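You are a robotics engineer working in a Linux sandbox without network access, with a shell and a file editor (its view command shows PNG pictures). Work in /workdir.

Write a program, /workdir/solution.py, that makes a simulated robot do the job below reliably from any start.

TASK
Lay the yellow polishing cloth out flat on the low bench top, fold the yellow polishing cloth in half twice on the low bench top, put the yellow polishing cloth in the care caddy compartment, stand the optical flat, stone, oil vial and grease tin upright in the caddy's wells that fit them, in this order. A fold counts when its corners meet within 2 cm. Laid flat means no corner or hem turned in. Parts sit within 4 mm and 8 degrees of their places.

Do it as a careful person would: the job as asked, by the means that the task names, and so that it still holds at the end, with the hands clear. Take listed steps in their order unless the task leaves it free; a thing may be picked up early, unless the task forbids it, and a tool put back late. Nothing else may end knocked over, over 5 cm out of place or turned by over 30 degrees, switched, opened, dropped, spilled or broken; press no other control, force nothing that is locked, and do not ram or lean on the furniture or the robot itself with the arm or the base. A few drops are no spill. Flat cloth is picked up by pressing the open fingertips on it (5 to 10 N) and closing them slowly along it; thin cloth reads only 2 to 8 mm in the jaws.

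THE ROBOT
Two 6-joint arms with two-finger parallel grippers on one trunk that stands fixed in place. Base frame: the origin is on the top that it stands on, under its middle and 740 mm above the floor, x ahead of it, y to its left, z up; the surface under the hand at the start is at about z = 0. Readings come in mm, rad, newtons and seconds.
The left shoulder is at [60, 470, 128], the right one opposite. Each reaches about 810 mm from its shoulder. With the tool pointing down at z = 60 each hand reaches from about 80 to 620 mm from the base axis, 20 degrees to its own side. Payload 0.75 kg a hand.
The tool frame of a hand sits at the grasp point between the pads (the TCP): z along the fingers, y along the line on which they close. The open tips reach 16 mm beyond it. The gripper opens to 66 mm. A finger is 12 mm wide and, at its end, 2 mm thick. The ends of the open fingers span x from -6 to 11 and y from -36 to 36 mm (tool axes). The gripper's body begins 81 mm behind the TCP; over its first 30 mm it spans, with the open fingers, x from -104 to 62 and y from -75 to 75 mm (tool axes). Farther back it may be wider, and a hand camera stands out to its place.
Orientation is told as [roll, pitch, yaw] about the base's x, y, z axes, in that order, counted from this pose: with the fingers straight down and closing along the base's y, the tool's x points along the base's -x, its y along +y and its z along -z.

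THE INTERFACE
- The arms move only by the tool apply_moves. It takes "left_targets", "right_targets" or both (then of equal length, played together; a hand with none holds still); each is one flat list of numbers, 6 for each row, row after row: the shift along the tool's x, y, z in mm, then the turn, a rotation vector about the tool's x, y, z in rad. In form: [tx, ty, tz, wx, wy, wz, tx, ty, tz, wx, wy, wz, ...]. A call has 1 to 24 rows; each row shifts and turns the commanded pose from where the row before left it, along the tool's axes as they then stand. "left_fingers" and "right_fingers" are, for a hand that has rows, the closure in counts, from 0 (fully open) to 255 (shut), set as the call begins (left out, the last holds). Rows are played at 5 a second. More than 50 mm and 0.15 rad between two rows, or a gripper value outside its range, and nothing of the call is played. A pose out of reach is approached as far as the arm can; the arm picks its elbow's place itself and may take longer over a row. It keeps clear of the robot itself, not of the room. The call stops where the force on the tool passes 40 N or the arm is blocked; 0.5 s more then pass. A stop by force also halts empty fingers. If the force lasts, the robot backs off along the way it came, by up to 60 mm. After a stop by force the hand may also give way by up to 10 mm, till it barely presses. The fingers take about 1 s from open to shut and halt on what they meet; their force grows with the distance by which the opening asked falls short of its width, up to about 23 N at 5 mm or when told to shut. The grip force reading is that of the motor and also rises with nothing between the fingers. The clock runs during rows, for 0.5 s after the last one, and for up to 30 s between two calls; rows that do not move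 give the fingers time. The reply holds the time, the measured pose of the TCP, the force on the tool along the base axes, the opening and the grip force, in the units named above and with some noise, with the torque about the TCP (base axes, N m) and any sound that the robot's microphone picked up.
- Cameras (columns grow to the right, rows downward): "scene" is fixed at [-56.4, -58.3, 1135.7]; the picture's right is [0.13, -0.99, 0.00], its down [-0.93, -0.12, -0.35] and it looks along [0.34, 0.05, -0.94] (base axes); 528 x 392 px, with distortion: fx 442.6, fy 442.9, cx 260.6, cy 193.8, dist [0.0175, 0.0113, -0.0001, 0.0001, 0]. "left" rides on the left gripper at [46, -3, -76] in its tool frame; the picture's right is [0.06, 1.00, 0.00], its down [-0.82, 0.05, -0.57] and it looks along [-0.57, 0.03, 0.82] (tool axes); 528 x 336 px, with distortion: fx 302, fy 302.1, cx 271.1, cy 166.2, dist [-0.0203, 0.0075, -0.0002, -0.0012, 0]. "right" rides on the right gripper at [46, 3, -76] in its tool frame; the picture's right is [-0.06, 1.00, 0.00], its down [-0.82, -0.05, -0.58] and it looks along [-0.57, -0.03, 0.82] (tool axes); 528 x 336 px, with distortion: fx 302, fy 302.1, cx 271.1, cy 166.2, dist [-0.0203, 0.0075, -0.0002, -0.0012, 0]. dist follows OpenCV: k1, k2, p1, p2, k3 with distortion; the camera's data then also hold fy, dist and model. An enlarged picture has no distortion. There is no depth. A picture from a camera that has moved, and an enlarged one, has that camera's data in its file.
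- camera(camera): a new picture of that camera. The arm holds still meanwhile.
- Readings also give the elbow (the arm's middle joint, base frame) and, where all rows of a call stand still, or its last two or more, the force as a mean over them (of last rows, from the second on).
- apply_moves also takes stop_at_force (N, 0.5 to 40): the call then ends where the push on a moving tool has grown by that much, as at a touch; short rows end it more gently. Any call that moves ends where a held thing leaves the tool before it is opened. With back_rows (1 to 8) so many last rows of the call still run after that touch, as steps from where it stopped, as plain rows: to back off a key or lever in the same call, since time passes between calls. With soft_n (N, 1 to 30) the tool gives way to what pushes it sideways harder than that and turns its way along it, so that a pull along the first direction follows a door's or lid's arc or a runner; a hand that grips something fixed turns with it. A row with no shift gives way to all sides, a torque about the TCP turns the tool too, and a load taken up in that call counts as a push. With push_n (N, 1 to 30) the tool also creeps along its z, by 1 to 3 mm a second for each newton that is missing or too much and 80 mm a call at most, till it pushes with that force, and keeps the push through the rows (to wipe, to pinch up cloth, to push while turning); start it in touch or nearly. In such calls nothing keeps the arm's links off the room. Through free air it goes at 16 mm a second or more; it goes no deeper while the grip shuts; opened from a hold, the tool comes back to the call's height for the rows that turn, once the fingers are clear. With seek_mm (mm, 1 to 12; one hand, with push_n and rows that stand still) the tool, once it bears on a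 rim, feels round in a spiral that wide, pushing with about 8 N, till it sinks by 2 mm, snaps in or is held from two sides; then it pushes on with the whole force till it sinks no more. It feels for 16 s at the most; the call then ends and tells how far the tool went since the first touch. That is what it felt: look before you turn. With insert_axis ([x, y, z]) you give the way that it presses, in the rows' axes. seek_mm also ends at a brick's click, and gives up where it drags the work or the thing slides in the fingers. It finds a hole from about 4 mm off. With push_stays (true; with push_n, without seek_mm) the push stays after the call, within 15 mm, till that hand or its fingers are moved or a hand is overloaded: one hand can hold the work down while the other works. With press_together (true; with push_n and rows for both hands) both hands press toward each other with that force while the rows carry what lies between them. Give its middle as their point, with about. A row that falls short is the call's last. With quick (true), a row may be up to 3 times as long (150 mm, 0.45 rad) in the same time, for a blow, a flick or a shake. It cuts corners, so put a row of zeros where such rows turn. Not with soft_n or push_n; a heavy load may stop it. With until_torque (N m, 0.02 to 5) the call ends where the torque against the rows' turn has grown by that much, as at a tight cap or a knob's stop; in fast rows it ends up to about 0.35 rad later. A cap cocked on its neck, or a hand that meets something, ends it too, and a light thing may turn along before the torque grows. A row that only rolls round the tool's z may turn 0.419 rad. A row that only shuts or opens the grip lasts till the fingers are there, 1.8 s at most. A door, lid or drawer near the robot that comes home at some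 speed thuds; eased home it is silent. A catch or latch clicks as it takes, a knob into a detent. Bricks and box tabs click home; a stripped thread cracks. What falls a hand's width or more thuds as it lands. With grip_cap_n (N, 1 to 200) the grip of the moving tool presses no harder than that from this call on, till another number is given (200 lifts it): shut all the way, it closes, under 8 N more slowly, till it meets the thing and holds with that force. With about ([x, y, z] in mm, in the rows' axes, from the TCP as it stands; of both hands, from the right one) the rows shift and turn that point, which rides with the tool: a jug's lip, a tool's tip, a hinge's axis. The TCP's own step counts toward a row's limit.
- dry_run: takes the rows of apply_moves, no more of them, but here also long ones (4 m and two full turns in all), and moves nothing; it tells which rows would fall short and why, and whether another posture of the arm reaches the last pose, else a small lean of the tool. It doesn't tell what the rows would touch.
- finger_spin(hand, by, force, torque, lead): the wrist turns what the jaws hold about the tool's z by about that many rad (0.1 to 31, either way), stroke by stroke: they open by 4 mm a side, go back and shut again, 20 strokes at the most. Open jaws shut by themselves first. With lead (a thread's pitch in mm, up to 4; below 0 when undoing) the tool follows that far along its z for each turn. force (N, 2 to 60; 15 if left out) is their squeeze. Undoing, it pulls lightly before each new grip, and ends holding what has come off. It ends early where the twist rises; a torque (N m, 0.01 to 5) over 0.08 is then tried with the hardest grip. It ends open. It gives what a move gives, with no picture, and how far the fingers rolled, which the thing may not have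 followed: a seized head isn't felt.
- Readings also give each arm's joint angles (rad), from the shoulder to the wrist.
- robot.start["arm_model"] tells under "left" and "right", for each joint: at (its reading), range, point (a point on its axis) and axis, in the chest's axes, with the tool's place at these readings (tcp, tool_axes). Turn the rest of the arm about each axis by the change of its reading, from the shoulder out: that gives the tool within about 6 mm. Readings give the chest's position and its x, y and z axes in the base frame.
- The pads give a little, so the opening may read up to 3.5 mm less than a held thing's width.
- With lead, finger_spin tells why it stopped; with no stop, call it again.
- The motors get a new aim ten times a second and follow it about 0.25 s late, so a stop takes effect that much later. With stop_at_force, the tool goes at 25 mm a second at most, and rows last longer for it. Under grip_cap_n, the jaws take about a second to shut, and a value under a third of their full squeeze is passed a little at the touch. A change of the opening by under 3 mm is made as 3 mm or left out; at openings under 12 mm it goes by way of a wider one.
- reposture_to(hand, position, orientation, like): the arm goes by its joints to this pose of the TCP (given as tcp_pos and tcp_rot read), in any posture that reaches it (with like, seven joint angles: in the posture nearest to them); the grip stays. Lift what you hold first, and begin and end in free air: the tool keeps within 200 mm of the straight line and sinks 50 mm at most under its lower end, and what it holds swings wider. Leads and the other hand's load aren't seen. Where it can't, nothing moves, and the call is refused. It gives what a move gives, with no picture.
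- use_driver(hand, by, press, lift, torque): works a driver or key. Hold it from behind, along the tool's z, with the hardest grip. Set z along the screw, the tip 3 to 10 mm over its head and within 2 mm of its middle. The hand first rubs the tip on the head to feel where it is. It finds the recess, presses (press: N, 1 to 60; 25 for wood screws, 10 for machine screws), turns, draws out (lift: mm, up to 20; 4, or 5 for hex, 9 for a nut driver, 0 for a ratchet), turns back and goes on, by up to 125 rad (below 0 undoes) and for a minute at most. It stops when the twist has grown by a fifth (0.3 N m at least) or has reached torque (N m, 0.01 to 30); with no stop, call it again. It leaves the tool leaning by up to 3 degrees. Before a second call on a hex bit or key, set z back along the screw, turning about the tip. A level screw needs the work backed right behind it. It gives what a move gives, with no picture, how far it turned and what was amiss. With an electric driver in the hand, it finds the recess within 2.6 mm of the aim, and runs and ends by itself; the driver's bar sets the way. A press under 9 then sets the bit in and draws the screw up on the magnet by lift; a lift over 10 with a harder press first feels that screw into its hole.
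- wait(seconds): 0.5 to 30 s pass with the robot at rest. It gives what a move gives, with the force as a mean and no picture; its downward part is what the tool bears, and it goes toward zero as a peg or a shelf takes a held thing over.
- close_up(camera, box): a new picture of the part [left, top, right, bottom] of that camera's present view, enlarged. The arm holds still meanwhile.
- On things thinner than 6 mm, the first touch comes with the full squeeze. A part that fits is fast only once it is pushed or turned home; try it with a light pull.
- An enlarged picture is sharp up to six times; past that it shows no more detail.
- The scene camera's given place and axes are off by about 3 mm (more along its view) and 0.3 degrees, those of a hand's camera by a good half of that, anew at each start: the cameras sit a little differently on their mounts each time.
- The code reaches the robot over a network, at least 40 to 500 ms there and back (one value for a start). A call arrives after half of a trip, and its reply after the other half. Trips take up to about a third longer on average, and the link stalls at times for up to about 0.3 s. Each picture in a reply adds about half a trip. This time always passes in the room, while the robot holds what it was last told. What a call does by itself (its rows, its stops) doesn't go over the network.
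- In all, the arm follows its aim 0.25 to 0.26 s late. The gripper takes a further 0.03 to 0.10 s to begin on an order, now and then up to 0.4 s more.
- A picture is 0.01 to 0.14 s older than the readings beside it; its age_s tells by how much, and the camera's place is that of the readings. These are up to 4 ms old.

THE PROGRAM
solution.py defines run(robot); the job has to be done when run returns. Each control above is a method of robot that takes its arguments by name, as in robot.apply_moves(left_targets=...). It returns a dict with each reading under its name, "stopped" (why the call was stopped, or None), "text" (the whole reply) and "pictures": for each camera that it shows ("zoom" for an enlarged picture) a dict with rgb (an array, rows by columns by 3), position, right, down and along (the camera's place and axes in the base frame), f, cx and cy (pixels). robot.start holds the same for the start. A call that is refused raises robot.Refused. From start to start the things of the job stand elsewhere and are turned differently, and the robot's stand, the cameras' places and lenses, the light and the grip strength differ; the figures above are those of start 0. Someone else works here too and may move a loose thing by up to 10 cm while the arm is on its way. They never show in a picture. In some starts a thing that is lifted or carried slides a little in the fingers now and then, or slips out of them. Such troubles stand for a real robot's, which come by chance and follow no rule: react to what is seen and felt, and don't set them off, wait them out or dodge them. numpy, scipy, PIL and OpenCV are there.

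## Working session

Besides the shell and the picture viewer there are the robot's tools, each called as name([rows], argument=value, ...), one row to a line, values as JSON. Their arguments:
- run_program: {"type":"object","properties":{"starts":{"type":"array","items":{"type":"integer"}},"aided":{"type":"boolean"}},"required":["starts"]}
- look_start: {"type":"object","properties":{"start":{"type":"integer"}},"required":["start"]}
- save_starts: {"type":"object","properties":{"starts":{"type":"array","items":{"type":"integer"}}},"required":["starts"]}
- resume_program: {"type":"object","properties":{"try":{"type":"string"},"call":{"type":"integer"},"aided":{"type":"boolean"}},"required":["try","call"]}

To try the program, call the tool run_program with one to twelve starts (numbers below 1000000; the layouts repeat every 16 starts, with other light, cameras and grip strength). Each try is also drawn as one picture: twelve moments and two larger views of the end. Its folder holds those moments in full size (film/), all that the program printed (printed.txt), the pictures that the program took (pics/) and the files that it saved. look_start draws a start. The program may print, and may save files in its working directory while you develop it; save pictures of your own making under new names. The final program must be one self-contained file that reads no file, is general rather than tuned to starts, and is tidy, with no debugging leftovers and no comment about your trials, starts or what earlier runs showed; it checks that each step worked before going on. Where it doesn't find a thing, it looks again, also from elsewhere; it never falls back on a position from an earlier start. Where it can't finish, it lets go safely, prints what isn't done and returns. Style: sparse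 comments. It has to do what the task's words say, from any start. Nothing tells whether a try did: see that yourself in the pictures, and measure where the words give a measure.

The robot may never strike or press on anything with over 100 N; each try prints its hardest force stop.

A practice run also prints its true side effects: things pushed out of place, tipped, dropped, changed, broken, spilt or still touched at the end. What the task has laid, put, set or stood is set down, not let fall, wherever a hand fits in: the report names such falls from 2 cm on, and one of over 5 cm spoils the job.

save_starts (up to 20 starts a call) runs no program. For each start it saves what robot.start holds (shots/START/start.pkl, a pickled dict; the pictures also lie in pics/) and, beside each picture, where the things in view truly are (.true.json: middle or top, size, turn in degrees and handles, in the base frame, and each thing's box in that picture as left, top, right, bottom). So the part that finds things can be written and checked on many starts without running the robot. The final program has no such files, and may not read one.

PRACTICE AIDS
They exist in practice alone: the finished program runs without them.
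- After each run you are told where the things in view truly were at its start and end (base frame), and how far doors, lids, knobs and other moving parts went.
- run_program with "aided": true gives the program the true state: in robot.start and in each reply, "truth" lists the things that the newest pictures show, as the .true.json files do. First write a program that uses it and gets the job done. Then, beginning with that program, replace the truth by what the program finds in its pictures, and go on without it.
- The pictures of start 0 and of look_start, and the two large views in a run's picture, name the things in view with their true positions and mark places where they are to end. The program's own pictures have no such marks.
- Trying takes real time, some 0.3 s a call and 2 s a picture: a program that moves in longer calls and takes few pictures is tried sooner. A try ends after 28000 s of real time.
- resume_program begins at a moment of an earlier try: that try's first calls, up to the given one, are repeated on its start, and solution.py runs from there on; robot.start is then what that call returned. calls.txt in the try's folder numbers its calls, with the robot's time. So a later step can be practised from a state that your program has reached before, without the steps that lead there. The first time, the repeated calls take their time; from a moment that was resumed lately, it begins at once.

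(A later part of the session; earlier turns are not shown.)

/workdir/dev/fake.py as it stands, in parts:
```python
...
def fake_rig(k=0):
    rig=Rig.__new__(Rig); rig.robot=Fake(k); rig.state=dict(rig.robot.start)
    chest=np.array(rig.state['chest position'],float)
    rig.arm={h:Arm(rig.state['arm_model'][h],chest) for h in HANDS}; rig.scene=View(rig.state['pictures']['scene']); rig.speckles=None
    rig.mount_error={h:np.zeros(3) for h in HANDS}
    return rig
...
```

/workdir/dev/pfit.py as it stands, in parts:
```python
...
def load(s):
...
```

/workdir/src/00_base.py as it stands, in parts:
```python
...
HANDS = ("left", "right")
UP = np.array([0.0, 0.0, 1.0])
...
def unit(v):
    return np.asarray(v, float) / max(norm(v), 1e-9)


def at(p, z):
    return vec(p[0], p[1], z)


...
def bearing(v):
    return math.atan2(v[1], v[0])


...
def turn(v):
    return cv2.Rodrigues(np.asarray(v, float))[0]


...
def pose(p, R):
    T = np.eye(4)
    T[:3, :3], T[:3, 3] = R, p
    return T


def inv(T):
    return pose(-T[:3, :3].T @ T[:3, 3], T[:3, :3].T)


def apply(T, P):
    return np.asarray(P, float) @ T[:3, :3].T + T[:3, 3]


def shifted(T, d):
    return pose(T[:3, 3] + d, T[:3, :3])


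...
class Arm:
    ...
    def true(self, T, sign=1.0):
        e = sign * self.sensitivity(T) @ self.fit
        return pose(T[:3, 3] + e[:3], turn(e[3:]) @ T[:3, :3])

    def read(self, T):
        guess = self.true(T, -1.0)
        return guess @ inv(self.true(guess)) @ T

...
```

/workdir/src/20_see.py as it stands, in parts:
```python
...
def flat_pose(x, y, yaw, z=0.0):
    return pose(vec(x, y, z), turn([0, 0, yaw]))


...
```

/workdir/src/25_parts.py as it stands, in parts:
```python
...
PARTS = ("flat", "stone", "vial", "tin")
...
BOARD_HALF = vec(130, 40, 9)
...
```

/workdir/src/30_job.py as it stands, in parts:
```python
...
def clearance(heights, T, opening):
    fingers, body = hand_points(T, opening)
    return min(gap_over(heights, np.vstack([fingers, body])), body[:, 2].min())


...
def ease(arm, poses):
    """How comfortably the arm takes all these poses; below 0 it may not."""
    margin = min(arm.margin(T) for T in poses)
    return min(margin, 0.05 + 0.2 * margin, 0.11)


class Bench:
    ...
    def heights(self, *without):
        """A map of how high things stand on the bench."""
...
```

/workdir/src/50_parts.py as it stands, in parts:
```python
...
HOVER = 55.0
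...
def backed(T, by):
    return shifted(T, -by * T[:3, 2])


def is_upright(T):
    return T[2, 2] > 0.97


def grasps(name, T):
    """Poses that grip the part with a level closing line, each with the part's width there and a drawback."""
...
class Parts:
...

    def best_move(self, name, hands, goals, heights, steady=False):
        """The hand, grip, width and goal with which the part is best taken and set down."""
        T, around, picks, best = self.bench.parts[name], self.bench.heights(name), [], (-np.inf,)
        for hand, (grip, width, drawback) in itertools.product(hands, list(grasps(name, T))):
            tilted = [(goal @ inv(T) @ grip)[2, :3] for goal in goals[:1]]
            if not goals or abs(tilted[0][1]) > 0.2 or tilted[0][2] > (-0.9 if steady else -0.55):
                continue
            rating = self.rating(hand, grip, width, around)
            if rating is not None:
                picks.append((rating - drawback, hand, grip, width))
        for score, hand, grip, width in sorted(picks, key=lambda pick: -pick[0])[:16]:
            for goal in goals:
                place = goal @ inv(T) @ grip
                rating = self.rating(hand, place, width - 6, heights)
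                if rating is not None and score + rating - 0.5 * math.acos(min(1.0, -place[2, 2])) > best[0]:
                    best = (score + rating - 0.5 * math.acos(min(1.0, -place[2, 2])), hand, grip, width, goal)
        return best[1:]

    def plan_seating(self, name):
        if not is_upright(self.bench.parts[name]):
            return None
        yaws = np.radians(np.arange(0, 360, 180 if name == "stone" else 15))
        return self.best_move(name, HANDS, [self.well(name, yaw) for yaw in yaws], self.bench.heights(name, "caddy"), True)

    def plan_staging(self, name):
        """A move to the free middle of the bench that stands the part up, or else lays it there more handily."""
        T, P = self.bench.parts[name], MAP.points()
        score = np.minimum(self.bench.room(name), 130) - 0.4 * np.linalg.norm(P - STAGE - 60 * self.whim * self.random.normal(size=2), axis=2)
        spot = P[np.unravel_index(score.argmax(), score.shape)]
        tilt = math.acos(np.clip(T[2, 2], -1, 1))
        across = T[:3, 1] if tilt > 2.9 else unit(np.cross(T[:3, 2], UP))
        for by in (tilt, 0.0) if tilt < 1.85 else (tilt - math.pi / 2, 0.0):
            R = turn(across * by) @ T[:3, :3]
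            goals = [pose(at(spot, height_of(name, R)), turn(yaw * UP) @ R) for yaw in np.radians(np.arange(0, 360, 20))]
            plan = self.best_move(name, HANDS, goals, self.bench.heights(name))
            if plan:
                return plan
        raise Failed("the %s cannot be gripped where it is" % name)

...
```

```bash
cd /workdir; cat src/40_cloth.py
```

```text
# ---------------------------------------------------------------- the cloth

SIDE = 313.0
PINCH = 48.0
INSET = 14.0
FOLD_X = 234.0
HANG = vec(340, 0, 580)
LAY = [(-25, 335), (-25, 282), (95, 238), (245, 75), (325, 22), (317, 4)]
DRAW = [(60, 350), (0, 300), (90, 262), (220, 200), (320, 100), (395, 14)]
# The second fold swings one end of the strip about its middle: bearing and rise in degrees, and slack.
ROLL = [(10, 6, 2), (25, 10, 5), (45, 13, 8), (67, 15, 8), (90, 18, 8), (105, 22, 7), (120, 27, 5), (135, 31, 3),
        (150, 32, 1), (163, 31, 0), (170, 22, 0), (176, 12, 0), (180, 0, 0)]


def sides_of(corners):
    return np.linalg.norm(corners - np.roll(corners, -1, 0), axis=1)


class Hold:
    """A place on a hem: u runs along the hem toward the other hold, v into the cloth."""

    def __init__(self, place, u, inside, skip=0.0):
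        self.u, self.v = u, vec(-u[1], u[0]) * inside
        self.place = place + skip * u

    def spot(self, outline, slant, margin):
        """Where to pinch a ridge that runs at this angle to the hem, with both fingers on the cloth."""
        c, s, half = abs(math.cos(slant)), abs(math.sin(slant)), PINCH / 2
        margin += 16 * s * c
        first = (self.place + self.u * (margin + max(INSET, half * s + 6 * c + 3))
                 + self.v * (margin + max(INSET, half * c + 6 * s + 3)))
        across = heading(bearing(self.u) + slant + math.pi / 2)[:2]
        for along, inward in sorted(itertools.product(range(0, 50, 4), (0, 3, 6)), key=lambda d: d[0] + 3 * d[1]):
            spot = first + along * self.u + inward * self.v
            if outline.covers(spot + np.outer((-1, 0, 1), across * (half + 2))).all():
                return spot
        return None


class Cloth:
    def __init__(self, bench):
        self.bench, self.rig = bench, bench.rig
        self.outline, self.random = None, np.random.default_rng(0)
        taken = (bench.heights() > 0) & (MAP.points()[..., 0] > 150) & (MAP.points()[..., 1] > 60)
        taken &= MAP.fill(apply(bench.caddy, level(rectangle((0, 0), CADDY_HALF + 5)))) == 0
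        self.limit = float(np.clip(MAP.points()[taken][:, 1].min(initial=230), 85, 230))
        self.y, self.margin, self.way, self.drawn = min(self.limit - 195, -45), 0.0, 1, 0

    def look(self, z=2.0):
        rough = Outline(self.bench.overview())
        if rough.area < 5000:
            raise Failed("the cloth is not to be seen")
        self.outline = Outline(self.rig.zoom(np.vstack([level(rough.points + d, h) for d in (-35, 35) for h in (0, 10)])), z)
        return self.outline

    def pinch(self, goals, opening=PINCH, push=7, heights=(20, 8)):
        rig = self.rig
        rig.travel({h: shifted(T, 50 * UP) for h, T in goals.items()}, 140, fingers={h: opening for h in goals})
        # Pressing makes the soft arm creep away from its shoulder.
        rig.lower({h: shifted(T, 2.5 * unit(at(rig.arm[h].shoulder - T[:3, 3], 0))) for h, T in goals.items()}, heights)
        rig.play({h: [None] * 7 for h in goals}, push_n=push)
        rig.grip({h: 0 for h in goals}, 6, push_n=push)
        log("  pinch", [(h, tip_of(rig.where(h)) - tip_of(T), rig.width(h)) for h, T in goals.items()])
        self.ease_off(goals)
        self.margin = 0.0 if self.holds(goals) else (self.margin + 4) % 16
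        return self.holds(goals)

    def ease_off(self, hands):
        """Lifts the hands off the bench, into which they are still aimed after a push."""
        rig = self.rig
        for _ in range(2):
            if min(tip_of(rig.where(h))[2] for h in hands) < 8:
                rig.follow({h: [self.nudged(h, 26 * UP)] for h in hands}, 13)

    def nudged(self, hand, by):
        T = self.rig.where(hand)
        return stretch_to(self.rig.arm[hand], tip_of(T) + by, T[:3, :3], 588)

    def holds(self, hands):
        return all(self.rig.width(h) > 0.7 for h in hands)

    def let_go(self, hands, opening=36, away=(0, 0, 0)):
        self.rig.grip({h: opening for h in hands}, 3)
        self.rig.follow({h: [self.nudged(h, z * UP + np.multiply(away, z / 70)) for z in (25, 70)] for h in hands}, 20)

    def put_down(self, hands):
        """Lowers whatever the hands still hold onto the free bench, and lets go."""
        rig = self.rig
        holding = [h for h in hands if self.holds([h])]
        for h in hands:
            if h not in holding:
                rig.grip({h: 36}, 2)
                rig.follow({h: [self.nudged(h, vec(0, 40 * np.sign(rig.arm[h].shoulder[1]), 60))]}, 25)
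                rig.park(h)
        if len(holding) == 1 and tip_of(rig.where(holding[0]))[2] > 100:
            self.trail(holding[0])
        elif holding:
            floor = ndimage.maximum_filter(self.bench.heights(), 41)
            tips = {h: tip_of(rig.where(h)) for h in holding}
            rig.follow({h: [self.nudged(h, UP * min(0, MAP.sample(floor, [p])[0] + 25 - p[2]))] for h, p in tips.items()}, 25)
            self.let_go(holding)

    def hanging(self, hand, tip):
        arm = self.rig.arm[hand]
        return stretch_to(arm, tip, pointing_down(bearing(tip - arm.shoulder)))

    def trail(self, hand):
        """Lays the cloth that hangs from one hand on the middle of the bench."""
        rig = self.rig
        z = max(tip_of(rig.where(hand))[2], 300)
        rig.follow({hand: [self.nudged(hand, 40 * UP)]}, 25)
        rig.travel({hand: self.hanging(hand, vec(450, self.y, min(z, 420)))}, min(z, 420), 30)
        rig.follow({hand: [self.hanging(hand, vec(x, self.y, z)) for x, z in ((390, 200), (280, 30))]}, 25)
        self.let_go([hand])

    # ------------------------------------------------------------ bringing the corners out

    def lift_way(self, hand, T):
        """Poses that lift the cloth clear of the bench and let it hang over the middle."""
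        arm, start = self.rig.arm[hand], tip_of(T)
        twist, out = wrap(bearing(-T[:3, 0]) - bearing(start - arm.shoulder)), at(start - arm.shoulder, 0)
        top = at(arm.shoulder + unit(out) * np.clip(norm(out), 330, 540), 520)
        stations = np.array([[*at(start, 40), twist], [*at(start, 200), 0.6 * twist], [*top, 0], [*HANG, 0]])
        marks = [a + (b - a) * s for a, b in zip(stations, stations[1:]) for s in (0, 0.25, 0.5, 0.75)] + [stations[-1]]
        return [stretch_to(arm, m[:3], pointing_down(bearing(m[:3] - arm.shoulder) + m[3])) for m in marks]

    def lift(self, tips):
        """Hangs the cloth from one hand, taking it near a tip of its outline."""
        heights, options = self.bench.heights(), []
        for tip in tips:
            spot = self.outline.hold_near(tip["at"], tip["inward"], PINCH + 32 + self.margin)
            worth = tip["own"] - tip["angle"] + 1.5 * self.random.random()
            for hand, off, flip, lean in itertools.product(HANDS, (-0.6, 0, 0.6), (0, math.pi), np.arange(-0.6, 0.61, 0.2)):
                arm, T = self.rig.arm[hand], tip_pose(at(spot, 0), leaning(bearing(tip["inward"]) + off + flip, lean))
                comfort = ease(arm, [T, shifted(T, 50 * UP)])
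                if comfort > 0 and clearance(heights, T, PINCH) > 8:
                    options.append((worth + 4 * comfort - abs(lean) - 0.4 * abs(off) - 0.15 * abs(arm.inverse(T)[0][5]), hand, T))
        for _, hand, T in sorted(options, key=lambda option: -option[0])[:30]:
            way = self.lift_way(hand, T)
            if ease(self.rig.arm[hand], way) > 0:
                log(" lift", hand, tip_of(T))
                if self.pinch({hand: T}) and not self.rig.follow({hand: way}, 30) and self.holds([hand]):
                    return hand
                return self.put_down([hand])
        raise Failed("the cloth is out of reach")

    def catch(self, hand):
        """Takes the hanging cloth's lowest tip, which is one of its corners."""
        rig, inward = self.rig, -np.sign(self.rig.arm[hand].shoulder[1])
        near, rays = at(HANG, 270), []
        for place, yaw, back in ((70, 78, 190), (118, 112, 160)):
            T = tip_pose(near - back * heading(inward * math.radians(place)), leaning(inward * math.radians(yaw), 1.0))
            T = stretch_to(rig.arm[hand], tip_of(T), T[:3, :3], 590)
            rig.travel({hand: T}, 100, fingers={hand: FULL_OPEN})
            view = rig.look(hand, learn=False)
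            rays.append(low_rays(view, near))
            dbg_low(view, rays[-1])
            near = at(near, np.clip(rays[-1][0][1][2], 160, 380)) if rays[-1] else near
        tips = [(p[2] + 2 * miss, p - UP * miss / 2) for p, miss in itertools.starmap(crossing, itertools.product(*rays))
                if miss < 50 and norm((p - HANG)[:2]) < 150]
        log("  catch", [crossing(*r) for r in itertools.product(*rays)])
        if not tips:
            return False
        tip = min(tips, key=lambda t: t[0])[1]
        for yaw in inward * np.radians((105, 95, 115, 85, 125)):
            way = [tip_pose(tip + 17 * UP + s * heading(yaw), leaning(yaw, 1.45)) for s in (-100, -60, -30, 20)]
            if ease(rig.arm[hand], way) > 0:
                for T, step in zip(way, (30, 20, 16, 16)):
                    rig.follow({hand: [T]}, step)
                dbg_low(rig.look(hand, learn=False), [(0, tip)])
                rig.grip({hand: 0}, 6)
                log("  caught", rig.width(hand), tip_of(rig.where(hand)) - tip)
                return self.holds([hand])
        return False

    def draw_out(self):
        """Lays the cloth, which hangs between the hands, on the bench with its flaps trailing."""
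        rig = self.rig
        gap = norm(tip_of(rig.where("left")) - tip_of(rig.where("right"))) - 12
        y, ways, self.way = min(self.y, self.limit - 55 - gap / 2), {}, -self.way
        for hand, side in zip(HANDS, (1, -1)):
            arm, now = rig.arm[hand], rig.where(hand)
            way = [stretch_to(arm, vec(360 + self.way * (s - 230), y + side * gap / 2, z), pointing_down(-side * 1.2))
                   for s, z in DRAW]
            ways[hand] = [rig.within_reach(hand, between(now, way[0], s)) for s in (0.25, 0.5, 0.75)] + way
        log("  draw", self.way, gap, y, [round(ease(rig.arm[h], ways[h]), 2) for h in HANDS])
        if rig.follow(ways, 22):
            return self.put_down(HANDS)
        self.let_go(HANDS)

    def hand_over(self, giver):
        rig, taker, ways = self.rig, other(giver), {}
        for hand in HANDS:
            arm = rig.arm[hand]
            goal = self.hanging(hand, HANG + (0, 95 * np.sign(arm.shoulder[1]), -30))
            ways[hand] = [rig.within_reach(hand, between(rig.where(hand), goal, s)) for s in np.linspace(0.2, 1, 5)]
        rig.follow(ways, 25)
        rig.grip({giver: FULL_OPEN}, 4)
        rig.follow({giver: [ways[giver][-1] @ pose(-90 * UP, np.eye(3))], taker: [ways[taker][-1]]}, 25)
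        return taker

    def shake_out(self, tips):
        """Hangs the cloth up, and gets hold of two places on it that lie far apart."""
        rig, hand = self.rig, self.lift(tips)
        for twist in (0.0, 0.6, -0.6, 0.0, 0.5) if hand else ():
            T = self.hanging(hand, HANG)
            rig.follow({hand: [stretch_to(rig.arm[hand], HANG, turn(twist * UP) @ T[:3, :3])]}, 20, 0.08)
            rig.grip({hand: 0}, 4)
            if not self.holds([hand]):
                break
            if self.catch(other(hand)):
                if norm(tip_of(rig.where("left")) - tip_of(rig.where("right"))) > 300:
                    return self.draw_out()
                log("  hand over")
                hand = self.hand_over(hand)
        if hand:
            self.put_down(HANDS)

    # ------------------------------------------------------------ two hands

    def hauls(self, grips, stations, slants=None):
        """Poses of both hands through stations (x, y, z, bearing from right to left, gap), from where they pinch."""
        tips = [tip_of(grips[h]) for h in HANDS]
        first = vec(*(tips[0] + tips[1])[:2] / 2, 30, bearing(tips[0] - tips[1]), norm(tips[0] - tips[1]))
        stations = [first + (0, 0, 60, 0, 0)] + [vec(*s) for s in stations]
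        marks = [(first, 0.0)] + [(a + (b - a) * s, min(1.0, max(0.0, k - 1 + s)))
                                  for k, (a, b) in enumerate(zip([first] + stations, stations)) for s in (0.25, 0.5, 0.75, 1.0)]
        ways = {}
        for hand, side in zip(HANDS, (0.5, -0.5)):
            T, slant = grips[hand], (slants or {}).get(hand, 0.0)
            yaw, lean = bearing(-T[:3, 0]), math.asin(T[2, 0] * -1)
            ways[hand] = [stretch_to(self.rig.arm[hand], m[:3] + side * m[4] * heading(m[3]),
                                     leaning(yaw + m[3] - first[3] + slant * s, lean * (1 - s))) for m, s in marks]
        return ways

    def spread_plan(self, holds, span):
        """Pinches at two holds, and the way on which the cloth is lifted, stretched and drawn out on the bench."""
        heights, best = self.bench.heights(), (-np.inf,)
        for pair in (holds, holds[::-1]):
            line = bearing(pair[0].place - pair[1].place)
            swing = wrap(math.pi / 2 - line)
            if abs(swing) > 2.0:
                continue
            options = []
            for hand, hold in zip(HANDS, pair):
                arm, found = self.rig.arm[hand], []
                spots = {s: hold.spot(self.outline, s, self.margin) for s in np.radians((0, 30, -30, 60, -60, 90))}
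                for slant, flip, lean in itertools.product(spots, (0, math.pi), np.arange(-0.7, 0.71, 0.175)):
                    if spots[slant] is None:
                        continue
                    T = tip_pose(at(spots[slant], 0), leaning(bearing(hold.u) + slant + flip, lean))
                    comfort = ease(arm, [T, shifted(T, 50 * UP)])
                    if comfort > 0 and clearance(heights, T, PINCH) > 8:
                        found.append((4 * comfort - 0.6 * abs(lean) - 0.7 * abs(slant) - 0.08 * abs(arm.inverse(T)[0][5]),
                                      T, (spots[slant] - hold.place) @ hold.u, slant, lean))
                options.append(sorted(found, key=lambda option: -option[0])[:14])
            pairs = sorted(itertools.product(*options), key=lambda p: -p[0][0] - p[1][0])
            for left, right in [p for p in pairs if hands_apart(p[0][1], p[1][1]) > 14][:30]:
                score = left[0] + right[0] - 0.15 * abs(swing)
                if score <= best[0]:
                    break
                grips = {"left": left[1], "right": right[1]}
                now = tip_of(left[1]) - tip_of(right[1])
                end = bearing(now) + wrap(math.pi / 2 - bearing(now))
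                slants = {h: wrap(bearing(now * s) - bearing(hold.u)) for h, hold, s in zip(HANDS, pair, (-1, 1))}
                gap = max(span - left[2] - right[2], norm(now) - 10)
                way = -np.sign(np.cross(at(pair[0].u, 0), at(pair[0].v, 0))[2])
                x = 350 - 205 * way
                ways = self.hauls(grips, [(x + 90 * way, self.y, 240, end, norm(now))]
                                  + [(x + s * way, self.y, z, end, gap) for s, z in LAY], slants)
                if (all(ease(self.rig.arm[h], ways[h]) > 0 for h in HANDS)
                        and min(map(hands_apart, *ways.values())) > 10):
                    best = (score, grips, ways, way)
                    self.info = (np.degrees([left[3], right[3]]), np.array([left[4], right[4]]), way, np.degrees(swing).round())
        return best[1:]

    def spread(self, grips, ways, way):
        rig = self.rig
        if not self.pinch(grips) or rig.follow({h: w[1:13] for h, w in ways.items()}, 25) or not self.holds(HANDS):
            return self.put_down(HANDS)
        st(rig, "hung")
        if rig.follow({h: w[13:-4] for h, w in ways.items()}, 25):
            return self.put_down(HANDS)
        st(rig, "down")
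        rig.follow({h: w[-1:] for h, w in ways.items()}, 8)
        rig.play({h: [None] * 4 for h in HANDS}, push_n=6)
        stroke = {h: [self.nudged(h, (s * way, 0, 0)) for s in (0, 0, 3, 7, 12, 18, 24, 30)] for h in HANDS}
        rig.play(stroke, {h: 58 for h in HANDS}, push_n=6)
        self.ease_off(HANDS)
        self.let_go(HANDS, 58)
        self.drawn = way

    def smooth(self, corners, way):
        """Strokes the hem that was held outward with the shut fingertips, to draw out the pinches' ridge."""
        rig, order = self.rig, corners[np.argsort(way * corners[:, 0])]
        lead, out = order[2:][np.argsort(-order[2:, 1])], at(unit(order[2:].sum(0) - order[:2].sum(0)), 0)
        u = unit(at(lead[1] - lead[0], 0))
        goals = {h: shifted(stretch_to(rig.arm[h], at(p, 0) + 30 * s * u + 28 * out, leaning(bearing(s * u), 0)), -40 * out)
                 for h, p, s in zip(HANDS, lead, (1, -1))}
        rig.travel({h: shifted(T, 40 * UP) for h, T in goals.items()}, 130, fingers={h: 0 for h in HANDS})
        rig.lower(goals, (18, 7))
        rig.play({h: [None] * 5 for h in HANDS}, push_n=7)
        rig.follow({h: [self.nudged(h, 40 * out)] for h in HANDS}, 8, push_n=7)
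        self.ease_off(HANDS)
        self.let_go(HANDS, 0)

    def spreads(self, tips):
        """Pairs of holds on one hem, with the hem's length between them, the most promising first."""
        def hold(tip, way):
            hem = tip["hems"][way]
            return Hold(tip["at"], unit(hem[:70][-1] - hem[0]), way)

        options = []
        for a, way in itertools.product(tips, (1, -1)):
            hem, start = a["hems"][way], hold(a, way)
            length, back = norm(hem[-1] - hem[0]), unit(hem[-70:][0] - hem[-1])
            if length > 190:
                ends = [b for b in tips if norm(b["at"] - hem[-1]) < 25 and norm(b["at"] - a["at"]) > SIDE - 25]
                end = Hold(ends[0]["at"], back, -way) if ends else Hold(hem[-1], back, -way, 8.0)
                worth = length / 100 + 2 * a["own"] + sum(0.5 + 2 * b["own"] for b in ends[:1])
                options.append((worth, [start, end], SIDE if ends else norm(end.place - start.place)))
            for b in tips:
                gap = b["at"] - a["at"]
                if way > 0 and min(a["own"], b["own"]) > 0.5 and 140 < norm(gap) < SIDE + 12:
                    end = hold(b, -1)
                    facing = min(start.u @ unit(gap), -end.u @ unit(gap))
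                    if facing > 0.2:
                        options.append((norm(gap) / 200 + facing + 2 * (a["own"] + b["own"]), [start, end], SIDE))
        options = [(worth + 0.4 * self.random.random(), *rest) for worth, *rest in options]
        return sorted((o for o in options if o[0] > 4.2 - 2.5 * self.outline.area / SIDE ** 2), key=lambda option: -option[0])

    def step(self):
        tips = self.outline.tips()
        for worth, holds, span in self.spreads(tips)[:5]:
            plan = self.spread_plan(holds, span)
            log(" pair", round(worth, 1), holds[0].place, holds[1].place, round(span), bool(plan))
            if plan:
                log("  plan", self.info, self.margin)
                return self.spread(*plan)
        self.shake_out(tips)

    # ------------------------------------------------------------ folding

    def fold(self, corners):
        rig, arm = self.rig, self.rig.arm["right"]
        order = corners[np.argsort(corners[:, 0])]
        near, far = (level(pair[np.argsort(-pair[:, 1])]) for pair in (order[:2], order[2:]))
        ends = (near + far) / 2 + self.bias * unit((far - near).sum(0))
        u = unit(ends[1] - ends[0])
        grips = {h: tip_pose(p + s * INSET * u, leaning(bearing(-s * u), 0)) for h, p, s in zip(HANDS, ends, (1, -1))}
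        gap, y = norm(ends[1] - ends[0]) - 2 * INSET, self.y
        ways = self.hauls(grips, [(ends[:, 0].mean(), y, 170, math.pi / 2, gap)]
                          + [(FOLD_X + x, y, z, math.pi / 2, gap) for x, z in ((175, 170), (175, 150), (50, 40), (0, 13))])
        if (not self.pinch(grips) or rig.follow({h: w[1:13] for h, w in ways.items()}, 16) or st(rig, "hung")
                or rig.follow({h: w[13:] for h, w in ways.items()}, 16) or not self.holds(HANDS)):
            return self.put_down(HANDS)
        st(rig, "laid")
        self.let_go(["left"], away=(-12, 0, 0))
        rig.park("left")
        st(rig, "left")
        dbg_zoom(rig, "strip%d" % rig.calls, (300, y), 200)
        mid = vec(FOLD_X, y + 1, 12)
        radius, way = norm((tip_of(rig.where("right")) - mid)[:2]), []
        for a, rise, slack in ROLL:
            a, rise = math.radians(a) - math.pi / 2, math.radians(rise)
            tip = mid + (radius - slack) * (math.cos(rise) * heading(a) + math.sin(rise) * UP)
            way.append(stretch_to(arm, tip, leaning(a, 0)))
        if rig.follow({"right": way}, 15):
            return self.put_down(["right"])
        rig.follow({"right": way[-1:]}, 10)
        st(rig, "rolled")
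        self.let_go(["right"], 26, away=(-45, 0, 0))

    def stow(self, corners):
        """Tows the folded cloth by its closed corner, low over the caddy's wall and into the compartment."""
        rig, arm, caddy = self.rig, self.rig.arm["right"], self.bench.caddy
        closed = min(self.outline.tips(), key=lambda t: t["at"].sum())["at"]
        d = unit(at(self.outline.mid - closed, 0))
        start, mid = at(closed, 0) + 17 * d, apply(caddy, level(TRAY_MID))
        way = max((caddy[:3, :3] @ heading(a) for a in np.radians((45, 135, 225, 315))), key=lambda w: w @ unit(mid - start))
        yaw, twist = bearing(d), wrap(bearing(-way) - bearing(d))
        back, entry, end = start - 30 * d, mid - 190 * way, mid + 94 * way
        stations = [(at(start - 10 * d, 30), 0, -0.15), (at(back, 65), 0, -0.3)]
        stations += [(at(back + (entry - back) * s, 65), s, -0.3) for s in (0.25, 0.5, 0.75, 1.0)]
        stations += [(at(end - 60 * way, 65), 1, -0.3), (at(end - 20 * way, 25), 1, -0.15), (at(end, 8), 1, 0)]
        poses = [stretch_to(arm, p, leaning(yaw + twist * s, lean)) for p, s, lean in stations]
        if (not self.pinch({"right": tip_pose(start, leaning(yaw, 0))}, 56, 3, (26, 14, 6))
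                or st(rig, "shut") or rig.follow({"right": poses[:2]}, 14) or rig.follow({"right": poses[2:7]}, 19)
                or st(rig, "over") or rig.follow({"right": poses[7:]}, 12)):
            return self.put_down(["right"])
        self.let_go(["right"], 50)
```

```bash
cd /workdir; cat exp/dbg.py exp/e46.py exp/e45.py dev/pplan.py; cat dev/fake.py dev/lib.py
```

```text
import pickle, time
np.set_printoptions(precision=1, suppress=True, linewidth=200)
_log = open('log.txt', 'a')
def log(*a):
    print(*a, file=_log, flush=True)
def truth(rig):
    return {t['name'].split()[-1]: t for t in rig.state.get('truth', [])}
def dump(name, obj):
    pickle.dump(obj, open(name + '.pkl', 'wb'))
def save(name, view):
    cv2.imwrite(name + '.png', (view.rgb if hasattr(view, 'rgb') else view)[..., ::-1])
def corners(rig):
    return np.array(truth(rig)['cloth']['own_corners'])
def box(c, a, b=None, zs=(0,)):
    b = a if b is None else b
    return np.array([[c[0] + i * a, c[1] + j * b, z] for i in (-1, 1) for j in (-1, 1) for z in zs])
def show(cloth, name):
    rig = cloth.rig; sh = cloth.outline
    g = Grid(sh.mid - 240, sh.mid + 240, 1.0)
    im = g.warp(sh.view, sh.view.rgb, 2)
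    for t in sh.tips():
        c = tuple(g.to_cell(t['at']).astype(int).tolist()); cv2.circle(im, c, 5, (255, 0, 0), 1)
    if truth(rig):
        C = corners(rig)
        for k, c in enumerate(C): cv2.drawMarker(im, tuple(g.to_cell(c).astype(int).tolist()), (0, 0, 255), cv2.MARKER_CROSS, 9, 2)
        log(name, C.astype(int).tolist(), 'sides', np.linalg.norm(C - np.roll(C, -1, 0), axis=1), truth(rig)['cloth']['lies_open'], 'top', truth(rig)['cloth']['top_z'])
    log(name, 'area', round(sh.area), 't', rig.state['time_s'], 'call', rig.calls)
    save(name, im[::-1, ::-1])
    dump(name, (sh.view.__dict__, rig.white, truth(rig)))
_call = Rig.call
def _counted(self, name, **a):
    self.calls = getattr(self, 'calls', 0) + 1
    r = _call(self, name, **a)
    if r.get('stopped'): log('    STOP', self.calls, r['stopped'], [self.width(h) for h in HANDS])
    return r
Rig.call = _counted
def true_left_limit(rig):
    T = truth(rig); b = T['board']
    ys = [apply(flat_pose(*b['centre'][:2], math.radians(b['yaw'])), level(rectangle((0, 0), vec(130, 40))))[:, 1].min()]
    ys += [T[n]['centre'][1] - 38 for n in ('flat', 'stone', 'vial', 'tin') if n in T]
    return min(170, min(ys) - 15)
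_play = Rig.play
def _checked(self, paths, fingers=None, **o):
    s = _play(self, paths, fingers, **o)
    for h, p in paths.items():
        if p[-1] is not None and not s and norm(p[-1][:3, 3] - self.where(h)[:3, 3]) > 30:
            log('SHORT', h, p[-1][:3, 3], self.where(h)[:3, 3], 'call', self.calls, [l for l in self.state['text'].split('\n') if not l.startswith(('left', 'right', 'chest', 'time', 'truth'))][:3])
    return s
Rig.play = _checked
def variant():
    L=eval(open('/workdir/exp/var.txt').read())
    if isinstance(L,dict): return L
    k=int(open('/workdir/exp/count.txt').read()); open('/workdir/exp/count.txt','w').write(str(k+1))
    V={**L[0],**L[k%len(L)]}; log(V); return V
def rect(cloth,name):
    sh=cloth.look(); show(cloth,name)
    r=cv2.minAreaRect(sh.points.astype(np.float32)); log('rect',np.r_[r[0],r[1],r[2]]); return r
def st(rig,name):
    rig.picture('scene'); log('  ',name,corners(rig).astype(int).tolist(),[rig.width(h) for h in HANDS],[tip_of(rig.where(h)).round().astype(int).tolist() for h in HANDS])

def dump_cal(rig):
    dump('cal', ((rig.speckles.map.astype(np.float16), rig.speckles.known), {h: (rig.arm[h].fit, rig.arm[h].doubt) for h in HANDS}, rig.scene.__dict__, rig.mount_error))
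def restore(rig, run):
    c = pickle.load(open('/workdir/runs/%s/cal.pkl' % run, 'rb')); (m, k), fits, scene = c[:3]
    rig.speckles = Speckles([], Grid((0, -560), (680, 600))); rig.speckles.map, rig.speckles.known = m.astype(np.float32), k
    for h in HANDS: rig.arm[h].fit, rig.arm[h].doubt = fits[h]
    rig.scene.__dict__.update(scene); rig.white = rig.scene.white = white_of(rig.scene)
    if len(c) > 3: rig.mount_error = c[3]
    else:
        for h,x in (('left',vec(1.0,2.0,0.4)),('right',vec(-0.3,-0.6,-0.6))):
            rig.mount_error[h]=x; rig.arm[h].fit[12:15]+=x/1.5

_n = [0]
def dbg_low(view, rays):
    im = view.rgb.copy()
    for r in rays: cv2.circle(im, tuple(view.project(r[1]).astype(int).tolist()), 5, (255, 0, 0), 1)
    _n[0] += 1; save('low%02d' % _n[0], im[::-1, ::-1])

def dbg_zoom(rig, name, mid, half):
    v = rig.zoom(level(vec(*mid) + rectangle((0, 0), half))); save(name, v); dump(name, (v.__dict__, rig.white, truth(rig)))

_pn = [0]
def dbg_part(rig, name, views, T):
    _pn[0] += 1; ims = []
    for v in views:
        im = v.rgb.copy()
        for b in BANDS[name]:
            P, D = rim_of(name, b, apply(inv(T), v.eye))
            for q in v.project(apply(T, P)):
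                if abs(q).max() < 5000: cv2.circle(im, (int(q[0] + .5), int(q[1] + .5)), 1, (255, 0, 255), -1)
        ims.append(cv2.resize(im, (528, 336)))
    save('p%02d' % _pn[0], np.hstack(ims)); dump('p%02d' % _pn[0], (name, [v.__dict__ for v in views], T, truth(rig)))
    t = truth(rig).get(name)
    if t: log('    truth', t['centre'], t['yaw'], t['tilt'], 'p%02d' % _pn[0])
def dbg_caddy(v, T):
    im = v.rgb.copy(); im[v.hidden] //= 2
    for o in [rectangle(TRAY_MID, TRAY_HALF)] + [well_outline(n) for n in WELLS]:
        for q in v.project(apply(T, level(along_outline(o, 4.0, 2.0)[0], CADDY_TOP))):
            if abs(q).max() < 5000: cv2.circle(im, (int(q[0] + .5), int(q[1] + .5)), 1, (0, 255, 255), -1)
    save('w%02d' % _pn[0], im); dump('w%02d' % _pn[0], (v.__dict__, T))
def aside(bench, cloth):
    T = bench.caddy
    top = apply(T, level(rectangle((0, 0), CADDY_HALF)))[:, 1].max() - T[1, 3]
    return flat_pose(np.clip(T[0, 3], 380, 410), min(T[1, 3], cloth.limit - 500 - top), yaw_of(T))

def run(robot):
    rig = Rig(robot); bench = Bench(rig)
    bench.calibrate()
    home = bench.find_caddy()
    bench.survey()
    cloth = Cloth(bench); rng = np.random.default_rng(int(abs(home[0, 3]) * 1000))
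    bench.slide_caddy(aside(bench, cloth)); dump_cal(rig)
    dump('bench', (home, bench.caddy, bench.board, bench.parts, cloth.y))
    k = 0
    while rig.state['time_s'] < 800:
        try:
            sh = cloth.look(); show(cloth, 'c%02d' % k); k += 1
            corners, gaps = sh.quadrangle(); sides = sides_of(corners)
            log('   quad', sides, gaps)
            drawn, cloth.drawn = cloth.drawn, 0
            if sides.min() > 306 and gaps.max() < 8.5 and sides.max() < 325:
                cloth.bias = rng.uniform(-5, 3); log(' fold bias', round(cloth.bias, 1))
                cloth.fold(corners)
                sh = cloth.look(4); show(cloth, 'f%02d' % k)
            elif drawn and sides.min() > 275 and sides.max() < 325 and gaps.max() < 12:
                log(' smooth'); cloth.smooth(corners, drawn)
            else:
                cloth.step()
        except Failed as e:
            log('FAILED', e); print('FAILED', e)
            try: cloth.put_down(HANDS)
            except Failed: return
def run(robot):
    RUN = '060_start9'
    rig = Rig(robot); restore(rig, RUN); bench = Bench(rig)
    home, bench.caddy, bench.board, bench.parts, y = pickle.load(open('/workdir/runs/%s/bench.pkl' % RUN, 'rb'))
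    cloth = Cloth(bench); V = variant()
    arm = rig.arm['right']; mid = vec(FOLD_X, y + 1, 12)
    radius = norm((tip_of(rig.where("right")) - mid)[:2])
    def P(a, rise, slack, lean=0.0):
        a, rise = math.radians(a) - math.pi / 2, math.radians(rise)
        return stretch_to(arm, mid + (radius - slack) * (math.cos(rise) * heading(a) + math.sin(rise) * UP), leaning(a, lean))
    def say(n):
        rig.picture('scene'); C = corners(rig); A = tip_of(rig.where('right'))
        log(n, C.astype(int).tolist(), A, 'outer', round(norm(C[2] - A)), 'inner', round(norm(C[3] - A)), 'max', round(max(norm((a - b)[:2]) for a in C for b in C)))
    for group in V['arc']:
        if group == 'pin':
            C = corners(rig); p = at(C[:2].mean(0) + (-8, -7, 0) - (3, 3, 0), 0)
            T = tip_pose(p, leaning(0.0, -0.3))
            rig.travel({'left': shifted(T, (40, 40, 50))}, 150, fingers={'left': 0})
            rig.lower({'left': T}, (20, 8))
            rig.play({'left': [None] * 5}, push_n=6, insert_axis=(-T[2, :3]).tolist())
            log('pin', tip_of(rig.where('left')) - p); save('pin', rig.picture('left').rgb[::-1, ::-1])
        else:
            rig.follow({'right': [P(*r) for r in group]}, 15); say(group[-1])
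    if 'pin' in V['arc']:
        rig.follow({'left': [cloth.nudged('left', vec(3, 3, 26)), cloth.nudged('left', vec(40, 40, 80))]}, 15); rig.park('left')
    cloth.let_go(['right'], 26); say('free')
    cloth.look(4); show(cloth, 'f')
from fake import *
import time,json
for s in range(16):
    rig=fake_rig(s); bench=Bench(rig)
    T=json.load(open(glob.glob(f'/workdir/shots/{s}/pics/*scene.true.json')[0])); T=T['things'] if isinstance(T,dict) else T
    T={t['name'].split()[-1]:t for t in T}
    bench.board=flat_pose(*T['board']['centre'][:2],math.radians(T['board']['yaw']))
    bench.caddy=flat_pose(400,-450,math.radians(T['caddy']['yaw']))
    P=Parts(bench)
    for n in PARTS:
        t=T[n]; c=np.array(t['centre'],float); R=turn([0,0,math.radians(t['yaw'])])
        if t['tilt']>20:
            b=bench.board; away=unit(at(b[:3,:3]@(apply(inv(b),c)/BOARD_HALF**2),0))
            R=turn([0,0,bearing(away)])@turn([0,math.radians(t['tilt']),0])
        bench.parts[n]=pose(c,R)
    out=[]; t0=time.time()
    for n in PARTS:
        for k in range(4):
            try:
                plan=P.plan_seating(n); hand,grip,width,goal=plan or P.plan_staging(n)
            except Failed as e: out.append(n+' FAILED'); break
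            place=goal@inv(bench.parts[n])@grip
            out.append('%s:%s%s %.0f/%.0f'%(n[:2],hand[0],'*' if plan else ('U' if is_upright(goal) else 'L'),-math.degrees(math.asin(grip[2,0])),-math.degrees(math.asin(place[2,0]))))
            bench.parts[n]=goal
            if plan: break
    print(s,' '.join(out),'%.0fs'%(time.time()-t0))
from lib import *
class Fake:
    def __init__(s,k=0):
        s.start=pickle.load(open(f'/workdir/shots/{k}/start.pkl','rb'))
def fake_rig(k=0):
    rig=Rig.__new__(Rig); rig.robot=Fake(k); rig.state=dict(rig.robot.start)
    chest=np.array(rig.state['chest position'],float)
    rig.arm={h:Arm(rig.state['arm_model'][h],chest) for h in HANDS}; rig.scene=View(rig.state['pictures']['scene']); rig.speckles=None
    rig.mount_error={h:np.zeros(3) for h in HANDS}
    return rig
def put(rig,h,T):
    rig.state[h+'_tcp_pos']=T[:3,3].tolist(); rig.state[h+'_tcp_rot']=Rotation.from_matrix(T[:3,:3]@DOWN_AXES).as_euler('xyz').tolist()
if __name__=='__main__':
    rig=fake_rig(); h='right'; put(rig,h,pose(vec(230,-20,130),pointing_down(2.2,(0.3,0.1))))
    def play(paths,fingers=None,**o):
        for T in paths[h]:
            a=rig.arm[h]; print(T[:3,3],a.inverse(T)[0],round(a.margin(T),2),round(norm(T[:3,3]-a.hand*T[:3,2]-a.shoulder)))
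        put(rig,h,T)
    rig.play=play; rig.park(h)
import glob,pickle,sys,os
src=''.join(open(p).read() for p in sorted(glob.glob('/workdir/src/*.py')))
def log(*a): pass
exec(compile(src,'src','exec'))
np.set_printoptions(precision=2, suppress=True, linewidth=200)
def mkview(d):
    v=View.__new__(View); v.__dict__.update(d); return v
def sheet(ims,c,out='/workdir/dev/m.png',scale=1.0):
    ims=[cv2.resize(i,None,fx=scale,fy=scale,interpolation=cv2.INTER_AREA) if scale!=1 else i for i in ims]
    h=max(i.shape[0] for i in ims);w=max(i.shape[1] for i in ims)
    M=np.zeros((h*((len(ims)+c-1)//c),w*min(c,len(ims)),3),np.uint8)
    for k,i in enumerate(ims): M[k//c*h:k//c*h+i.shape[0],k%c*w:k%c*w+i.shape[1]]=i
    cv2.imwrite(out,M[...,::-1])
def text(im,s,at=(3,14),col=(255,0,0),size=0.45):
    cv2.putText(im,str(s),tuple(int(a) for a in at),cv2.FONT_HERSHEY_SIMPLEX,size,col,1,cv2.LINE_AA)
```

```bash
cd /workdir/dev; cat > pplan2.py <<'EOF'
from fake import *
import time,json
def setup(s):
    rig=fake_rig(s); bench=Bench(rig)
    T=json.load(open(glob.glob(f'/workdir/shots/{s}/pics/*scene.true.json')[0])); T=T['things'] if isinstance(T,dict) else T
    T={t['name'].split()[-1]:t for t in T}
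    bench.board=flat_pose(*T['board']['centre'][:2],math.radians(T['board']['yaw']))
    bench.caddy=flat_pose(400,-450,math.radians(T['caddy']['yaw']))
    for n in PARTS:
        t=T[n]; c=np.array(t['centre'],float); R=turn([0,0,math.radians(t['yaw'])])
        if t['tilt']>20:
            b=bench.board; away=unit(at(b[:3,:3]@(apply(inv(b),c)/BOARD_HALF**2),0))
            R=turn([0,0,bearing(away)])@turn([0,math.radians(t['tilt']),0])
        bench.parts[n]=pose(c,R)
    return rig,bench,T
if __name__=='__main__':
  for s,n in ((11,'flat'),(13,'stone')):
    rig,bench,T=setup(s); P=Parts(bench)
    print(s,{k:(v['centre'],v.get('tilt')) for k,v in T.items()})
    for k in range(2):
        hand,grip,width,goal=P.plan_staging(n); print(hand,grip[:3,2],goal[:3,3],goal[:3,2]); bench.parts[n]=goal
    for h in HANDS:
        for g,w,d in grasps(n,goal):
            if abs(g[2,0])>0.5: print(h,round(math.degrees(-math.asin(g[2,0]))),g[:3,2],round(ease(rig.arm[h],[g,backed(g,HOVER),shifted(g,60*UP)]),2),round(clearance(bench.heights(n),g,60)))
EOF
python3 pplan2.py | cut -c1-330 | head -90
```

```text
Traceback (most recent call last):
  File "/workdir/dev/pplan2.py", line 19, in <module>
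    print(s,{k:(v['centre'],v.get('tilt')) for k,v in T.items()})
                ~^^^^^^^^^^
KeyError: 'centre'
```

```bash
cd /workdir/dev; sed -i "s/v\['centre'\],v.get/v.get('centre'),v.get/" pplan2.py; python3 pplan2.py | cut -c1-330 | head -90
```

```text
11 {'cloth': ([522.0, 449.0, 20.0], None), 'top': (None, None), 'compartment': (None, None), 'caddy': ([381.0, -229.0, 11.0], 0), 'flat': ([204.0, 520.0, 22.0], 90), 'stone': ([325.0, 322.0, 9.0], 90), 'vial': ([229.0, 326.0, 54.0], 0), 'tin': ([256.0, 382.0, 36.0], 0), 'board': ([255.0, 354.0, 9.0], 0)}
left [-0.21  0.07 -0.97] [274.   0.  22.] [-1.   -0.04  0.  ]
right [-0. -0. -1.] [274.   0.  22.] [-0.46 -0.89  0.  ]
left -39 [ 0.29  0.55 -0.78] -0.34 21
left -34 [ 0.26  0.5  -0.83] -0.34 21
left -30 [ 0.23  0.44 -0.87] -0.34 21
left 30 [-0.23 -0.44 -0.87] 0.11 21
left 34 [-0.26 -0.5  -0.83] 0.11 21
left 39 [-0.29 -0.55 -0.78] 0.11 21
left 43 [-0.31 -0.6  -0.73] 0.11 21
left 47 [-0.34 -0.65 -0.68] 0.11 21
left 52 [-0.36 -0.69 -0.62] 0.11 21
left -39 [-0.29 -0.55 -0.78] 0.11 21
left -34 [-0.26 -0.5  -0.83] 0.11 21
left -30 [-0.23 -0.44 -0.87] 0.11 21
left 30 [ 0.23  0.44 -0.87] -0.34 21
left 34 [ 0.26  0.5  -0.83] -0.34 21
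left 39 [ 0.29  0.55 -0.78] -0.34 21
left 43 [ 0.31  0.6  -0.73] -0.34 21
left 47 [ 0.34  0.65 -0.68] -0.34 21
left 52 [ 0.36  0.69 -0.62] -0.34 21
left -39 [-0.55  0.29 -0.78] -0.34 21
left -34 [-0.5   0.26 -0.83] -0.34 21
left -30 [-0.44  0.23 -0.87] -0.34 21
left 30 [ 0.44 -0.23 -0.87] -0.16 21
left 34 [ 0.5  -0.26 -0.83] -0.25 21
left 39 [ 0.55 -0.29 -0.78] -0.34 21
left 43 [ 0.6  -0.31 -0.73] -0.44 21
left 47 [ 0.65 -0.34 -0.68] -0.52 21
left 52 [ 0.69 -0.36 -0.62] -0.61 21
left -39 [ 0.55 -0.29 -0.78] -0.37 21
left -34 [ 0.5  -0.26 -0.83] -0.28 21
left -30 [ 0.44 -0.23 -0.87] -0.18 21
left 30 [-0.44  0.23 -0.87] -0.34 21
left 34 [-0.5   0.26 -0.83] -0.34 21
left 39 [-0.55  0.29 -0.78] -0.34 21
left 43 [-0.6   0.31 -0.73] -0.34 21
left 47 [-0.65  0.34 -0.68] -0.34 21
left 52 [-0.69  0.36 -0.62] -0.34 21
right -39 [ 0.29  0.55 -0.78] -0.04 21
right -34 [ 0.26  0.5  -0.83] -0.0 21
right -30 [ 0.23  0.44 -0.87] -0.03 21
right 30 [-0.23 -0.44 -0.87] -0.34 21
right 34 [-0.26 -0.5  -0.83] -0.34 21
right 39 [-0.29 -0.55 -0.78] -0.34 21
right 43 [-0.31 -0.6  -0.73] -0.34 21
right 47 [-0.34 -0.65 -0.68] -0.38 21
right 52 [-0.36 -0.69 -0.62] -0.44 21
right -39 [-0.29 -0.55 -0.78] -0.34 21
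right -34 [-0.26 -0.5  -0.83] -0.34 21
right -30 [-0.23 -0.44 -0.87] -0.34 21
right 30 [ 0.23  0.44 -0.87] 0.09 21
right 34 [ 0.26  0.5  -0.83] 0.07 21
right 39 [ 0.29  0.55 -0.78] -0.03 21
right 43 [ 0.31  0.6  -0.73] -0.13 21
right 47 [ 0.34  0.65 -0.68] -0.56 21
right 52 [ 0.36  0.69 -0.62] -0.86 21
right -39 [-0.55  0.29 -0.78] 0.11 21
right -34 [-0.5   0.26 -0.83] 0.11 21
right -30 [-0.44  0.23 -0.87] 0.11 21
right 30 [ 0.44 -0.23 -0.87] -0.32 21
right 34 [ 0.5  -0.26 -0.83] -0.41 21
right 39 [ 0.55 -0.29 -0.78] -0.49 21
right 43 [ 0.6  -0.31 -0.73] -0.56 21
right 47 [ 0.65 -0.34 -0.68] -0.63 21
right 52 [ 0.69 -0.36 -0.62] -0.7 21
right -39 [ 0.55 -0.29 -0.78] -0.51 21
right -34 [ 0.5  -0.26 -0.83] -0.43 21
right -30 [ 0.44 -0.23 -0.87] -0.34 21
right 30 [-0.44  0.23 -0.87] 0.11 21
right 34 [-0.5   0.26 -0.83] 0.11 21
right 39 [-0.55  0.29 -0.78] 0.11 21
right 43 [-0.6   0.31 -0.73] 0.11 21
right 47 [-0.65  0.34 -0.68] 0.11 21
right 52 [-0.69  0.36 -0.62] 0.11 21
13 {'cloth': ([487.0, 368.0, 18.0], None), 'top': (None, None), 'compartment': (None, None), 'caddy': ([402.0, -163.0, 11.0], 0), 'flat': ([306.0, 417.0, 22.0], 90), 'stone': ([194.0, 228.0, 9.0], 90), 'vial': ([338.0, 328.0, 14.0], 90), 'tin': ([213.0, 377.0, 36.0], 0), 'board': ([253.0, 295.0, 9.0], 0)}
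left [-0. -0. -1.] [274.   0.   9.] [-0.43  0.91  0.  ]
left [-0.  0. -1.] [274.   0.   9.] [-0.43  0.91  0.  ]
left -39 [-0.27  0.57 -0.78] -0.34 15
left -34 [-0.24  0.51 -0.83] -0.34 21
left -30 [-0.21  0.45 -0.87] -0.34 21
left 30 [ 0.21 -0.45 -0.87] 0.09 21
left 34 [ 0.24 -0.51 -0.83] 0.06 21
left 39 [ 0.27 -0.57 -0.78] -0.07 21
left 43 [ 0.29 -0.62 -0.73] -0.19 21
left 47 [ 0.31 -0.66 -0.68] -1.04 21
left 52 [ 0.33 -0.71 -0.62] -1.09 21
left -39 [ 0.27 -0.57 -0.78] -0.09 8
left -34 [ 0.24 -0.51 -0.83] -0.1 8
left -30 [ 0.21 -0.45 -0.87] -0.11 21
```

```bash
cd /workdir; python3 - <<'EOF'
p='src/50_parts.py'; s=open(p).read()
s=s.replace('''    def plan_staging(self, name):''','''    def handy(self, name, T):
        """Whether the part stands, or lies so that a hand can take it at the slant needed to stand it up."""
        slanted = [grip for grip, _, _ in grasps(name, T) if -0.8 < grip[:3, 2] @ T[:3, 2] < -0.72]
        return is_upright(T) or any(ease(arm, [grip, backed(grip, HOVER)]) > 0.1 for arm in self.rig.arm.values() for grip in slanted)

    def plan_staging(self, name):''')
s=s.replace('''            plan = self.best_move(name, HANDS, goals, self.bench.heights(name))
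''','''            plan = self.best_move(name, [goal for goal in goals if self.handy(name, goal)], self.bench.heights(name))
''')
s=s.replace("def best_move(self, name, hands, goals, heights, steady=False):","def best_move(self, name, goals, heights, steady=False):")
s=s.replace("itertools.product(hands, list(grasps(name, T)))","itertools.product(HANDS, list(grasps(name, T)))")
s=s.replace("self.best_move(name, HANDS, [self.well","self.best_move(name, [self.well")
open(p,'w').write(s)
EOF
cd dev; python3 pplan.py
```

```text
0 fl:lU -0/-0 fl:r* -0/-0 st:lU -0/-0 st:r* -0/-0 vi:lU -0/-0 vi:r* -0/-0 ti:lU -0/-0 ti:r* -0/-0 7s
1 fl:lU -0/-0 fl:r* -0/-0 st:lU -0/-0 st:r* -0/-0 vi:lU -39/51 vi:r* -0/-0 ti:lU -39/51 ti:r* -0/-0 4s
2 fl:lU -0/-0 fl:r* -0/-0 st:lU -0/-0 st:r* -0/-0 vi:lU -34/56 vi:r* -0/-0 ti:lU -0/-0 ti:r* -0/-0 6s
3 fl:lU -0/-0 fl:r* -0/-0 st:lU -0/-0 st:r* -0/-0 vi:lL -0/-0 vi:lU 43/-47 vi:r* -0/-0 ti:lU -34/56 ti:r* -0/-0 5s
4 fl:lU -39/51 fl:r* -0/-0 st:lU -9/-9 st:r* -0/-0 vi:lU -39/51 vi:r* -0/-0 ti:lU -0/-0 ti:r* -0/-0 5s
5 fl:lU -39/-2 fl:r* -0/-0 st:lU -39/51 st:r* -0/-0 vi:lU -0/-0 vi:r* -0/-0 ti:lU -0/-0 ti:r* -0/-0 6s
6 fl:lU -0/-0 fl:r* -0/-0 st:lU -0/-0 st:r* -0/-0 vi:lL -0/-0 vi:rU 43/-47 vi:r* -0/-0 ti:lU -0/-0 ti:r* -0/-0 7s
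7 fl:lU -0/-0 fl:r* -0/-0 st:lU 26/-8 st:r* -0/-0 vi:lU -34/56 vi:r* -0/-0 ti:lU -39/51 ti:r* -0/-0 5s
8 fl:lU -0/-0 fl:r* -0/-0 st:lU -0/-0 st:r* -0/-0 vi:lU -0/-0 vi:r* -0/-0 ti:lU -0/-0 ti:r* -0/-0 7s
9 fl:lU -0/-0 fl:r* -0/-0 st:lU -39/51 st:r* -0/-0 vi:lU -0/-0 vi:r* -0/-0 ti:lL -9/-9 ti:lU 52/-38 ti:r* -0/-0 6s
10 fl:lU -0/-0 fl:r* -0/-0 st:lL 4/4 st:lU 52/-38 st:r* -0/-0 vi:lU -0/-0 vi:r* -0/-0 ti:lU -0/-0 ti:r* -0/-0 7s
11 fl:lL -13/-13 fl:lU 52/-38 fl:r* -0/-0 st:lU -39/51 st:r* -0/-0 vi:lU -0/-0 vi:r* -0/-0 ti:lU -0/-0 ti:r* -0/-0 6s
12 fl:lU -39/51 fl:r* -0/-0 st:lU -0/-0 st:r* -0/-0 vi:lU -34/56 vi:r* -0/-0 ti:lU -0/-0 ti:r* -0/-0 5s
13 fl:lU -39/51 fl:r* -0/-0 st:lL -0/-0 st:rU 52/-38 st:r* -0/-0 vi:lU -39/51 vi:r* -0/-0 ti:lU -0/-0 ti:r* -0/-0 5s
14 fl:lU -39/51 fl:r* -0/-0 st:lU -0/-0 st:r* -0/-0 vi:lU -39/51 vi:r* -0/-0 ti:lU -0/-0 ti:r* -0/-0 4s
15 fl:lU -0/-0 fl:r* -0/-0 st:lU -0/-0 st:r* -0/-0 vi:lU -39/51 vi:r* -0/-0 ti:lU -39/51 ti:r* -0/-0 5s
```

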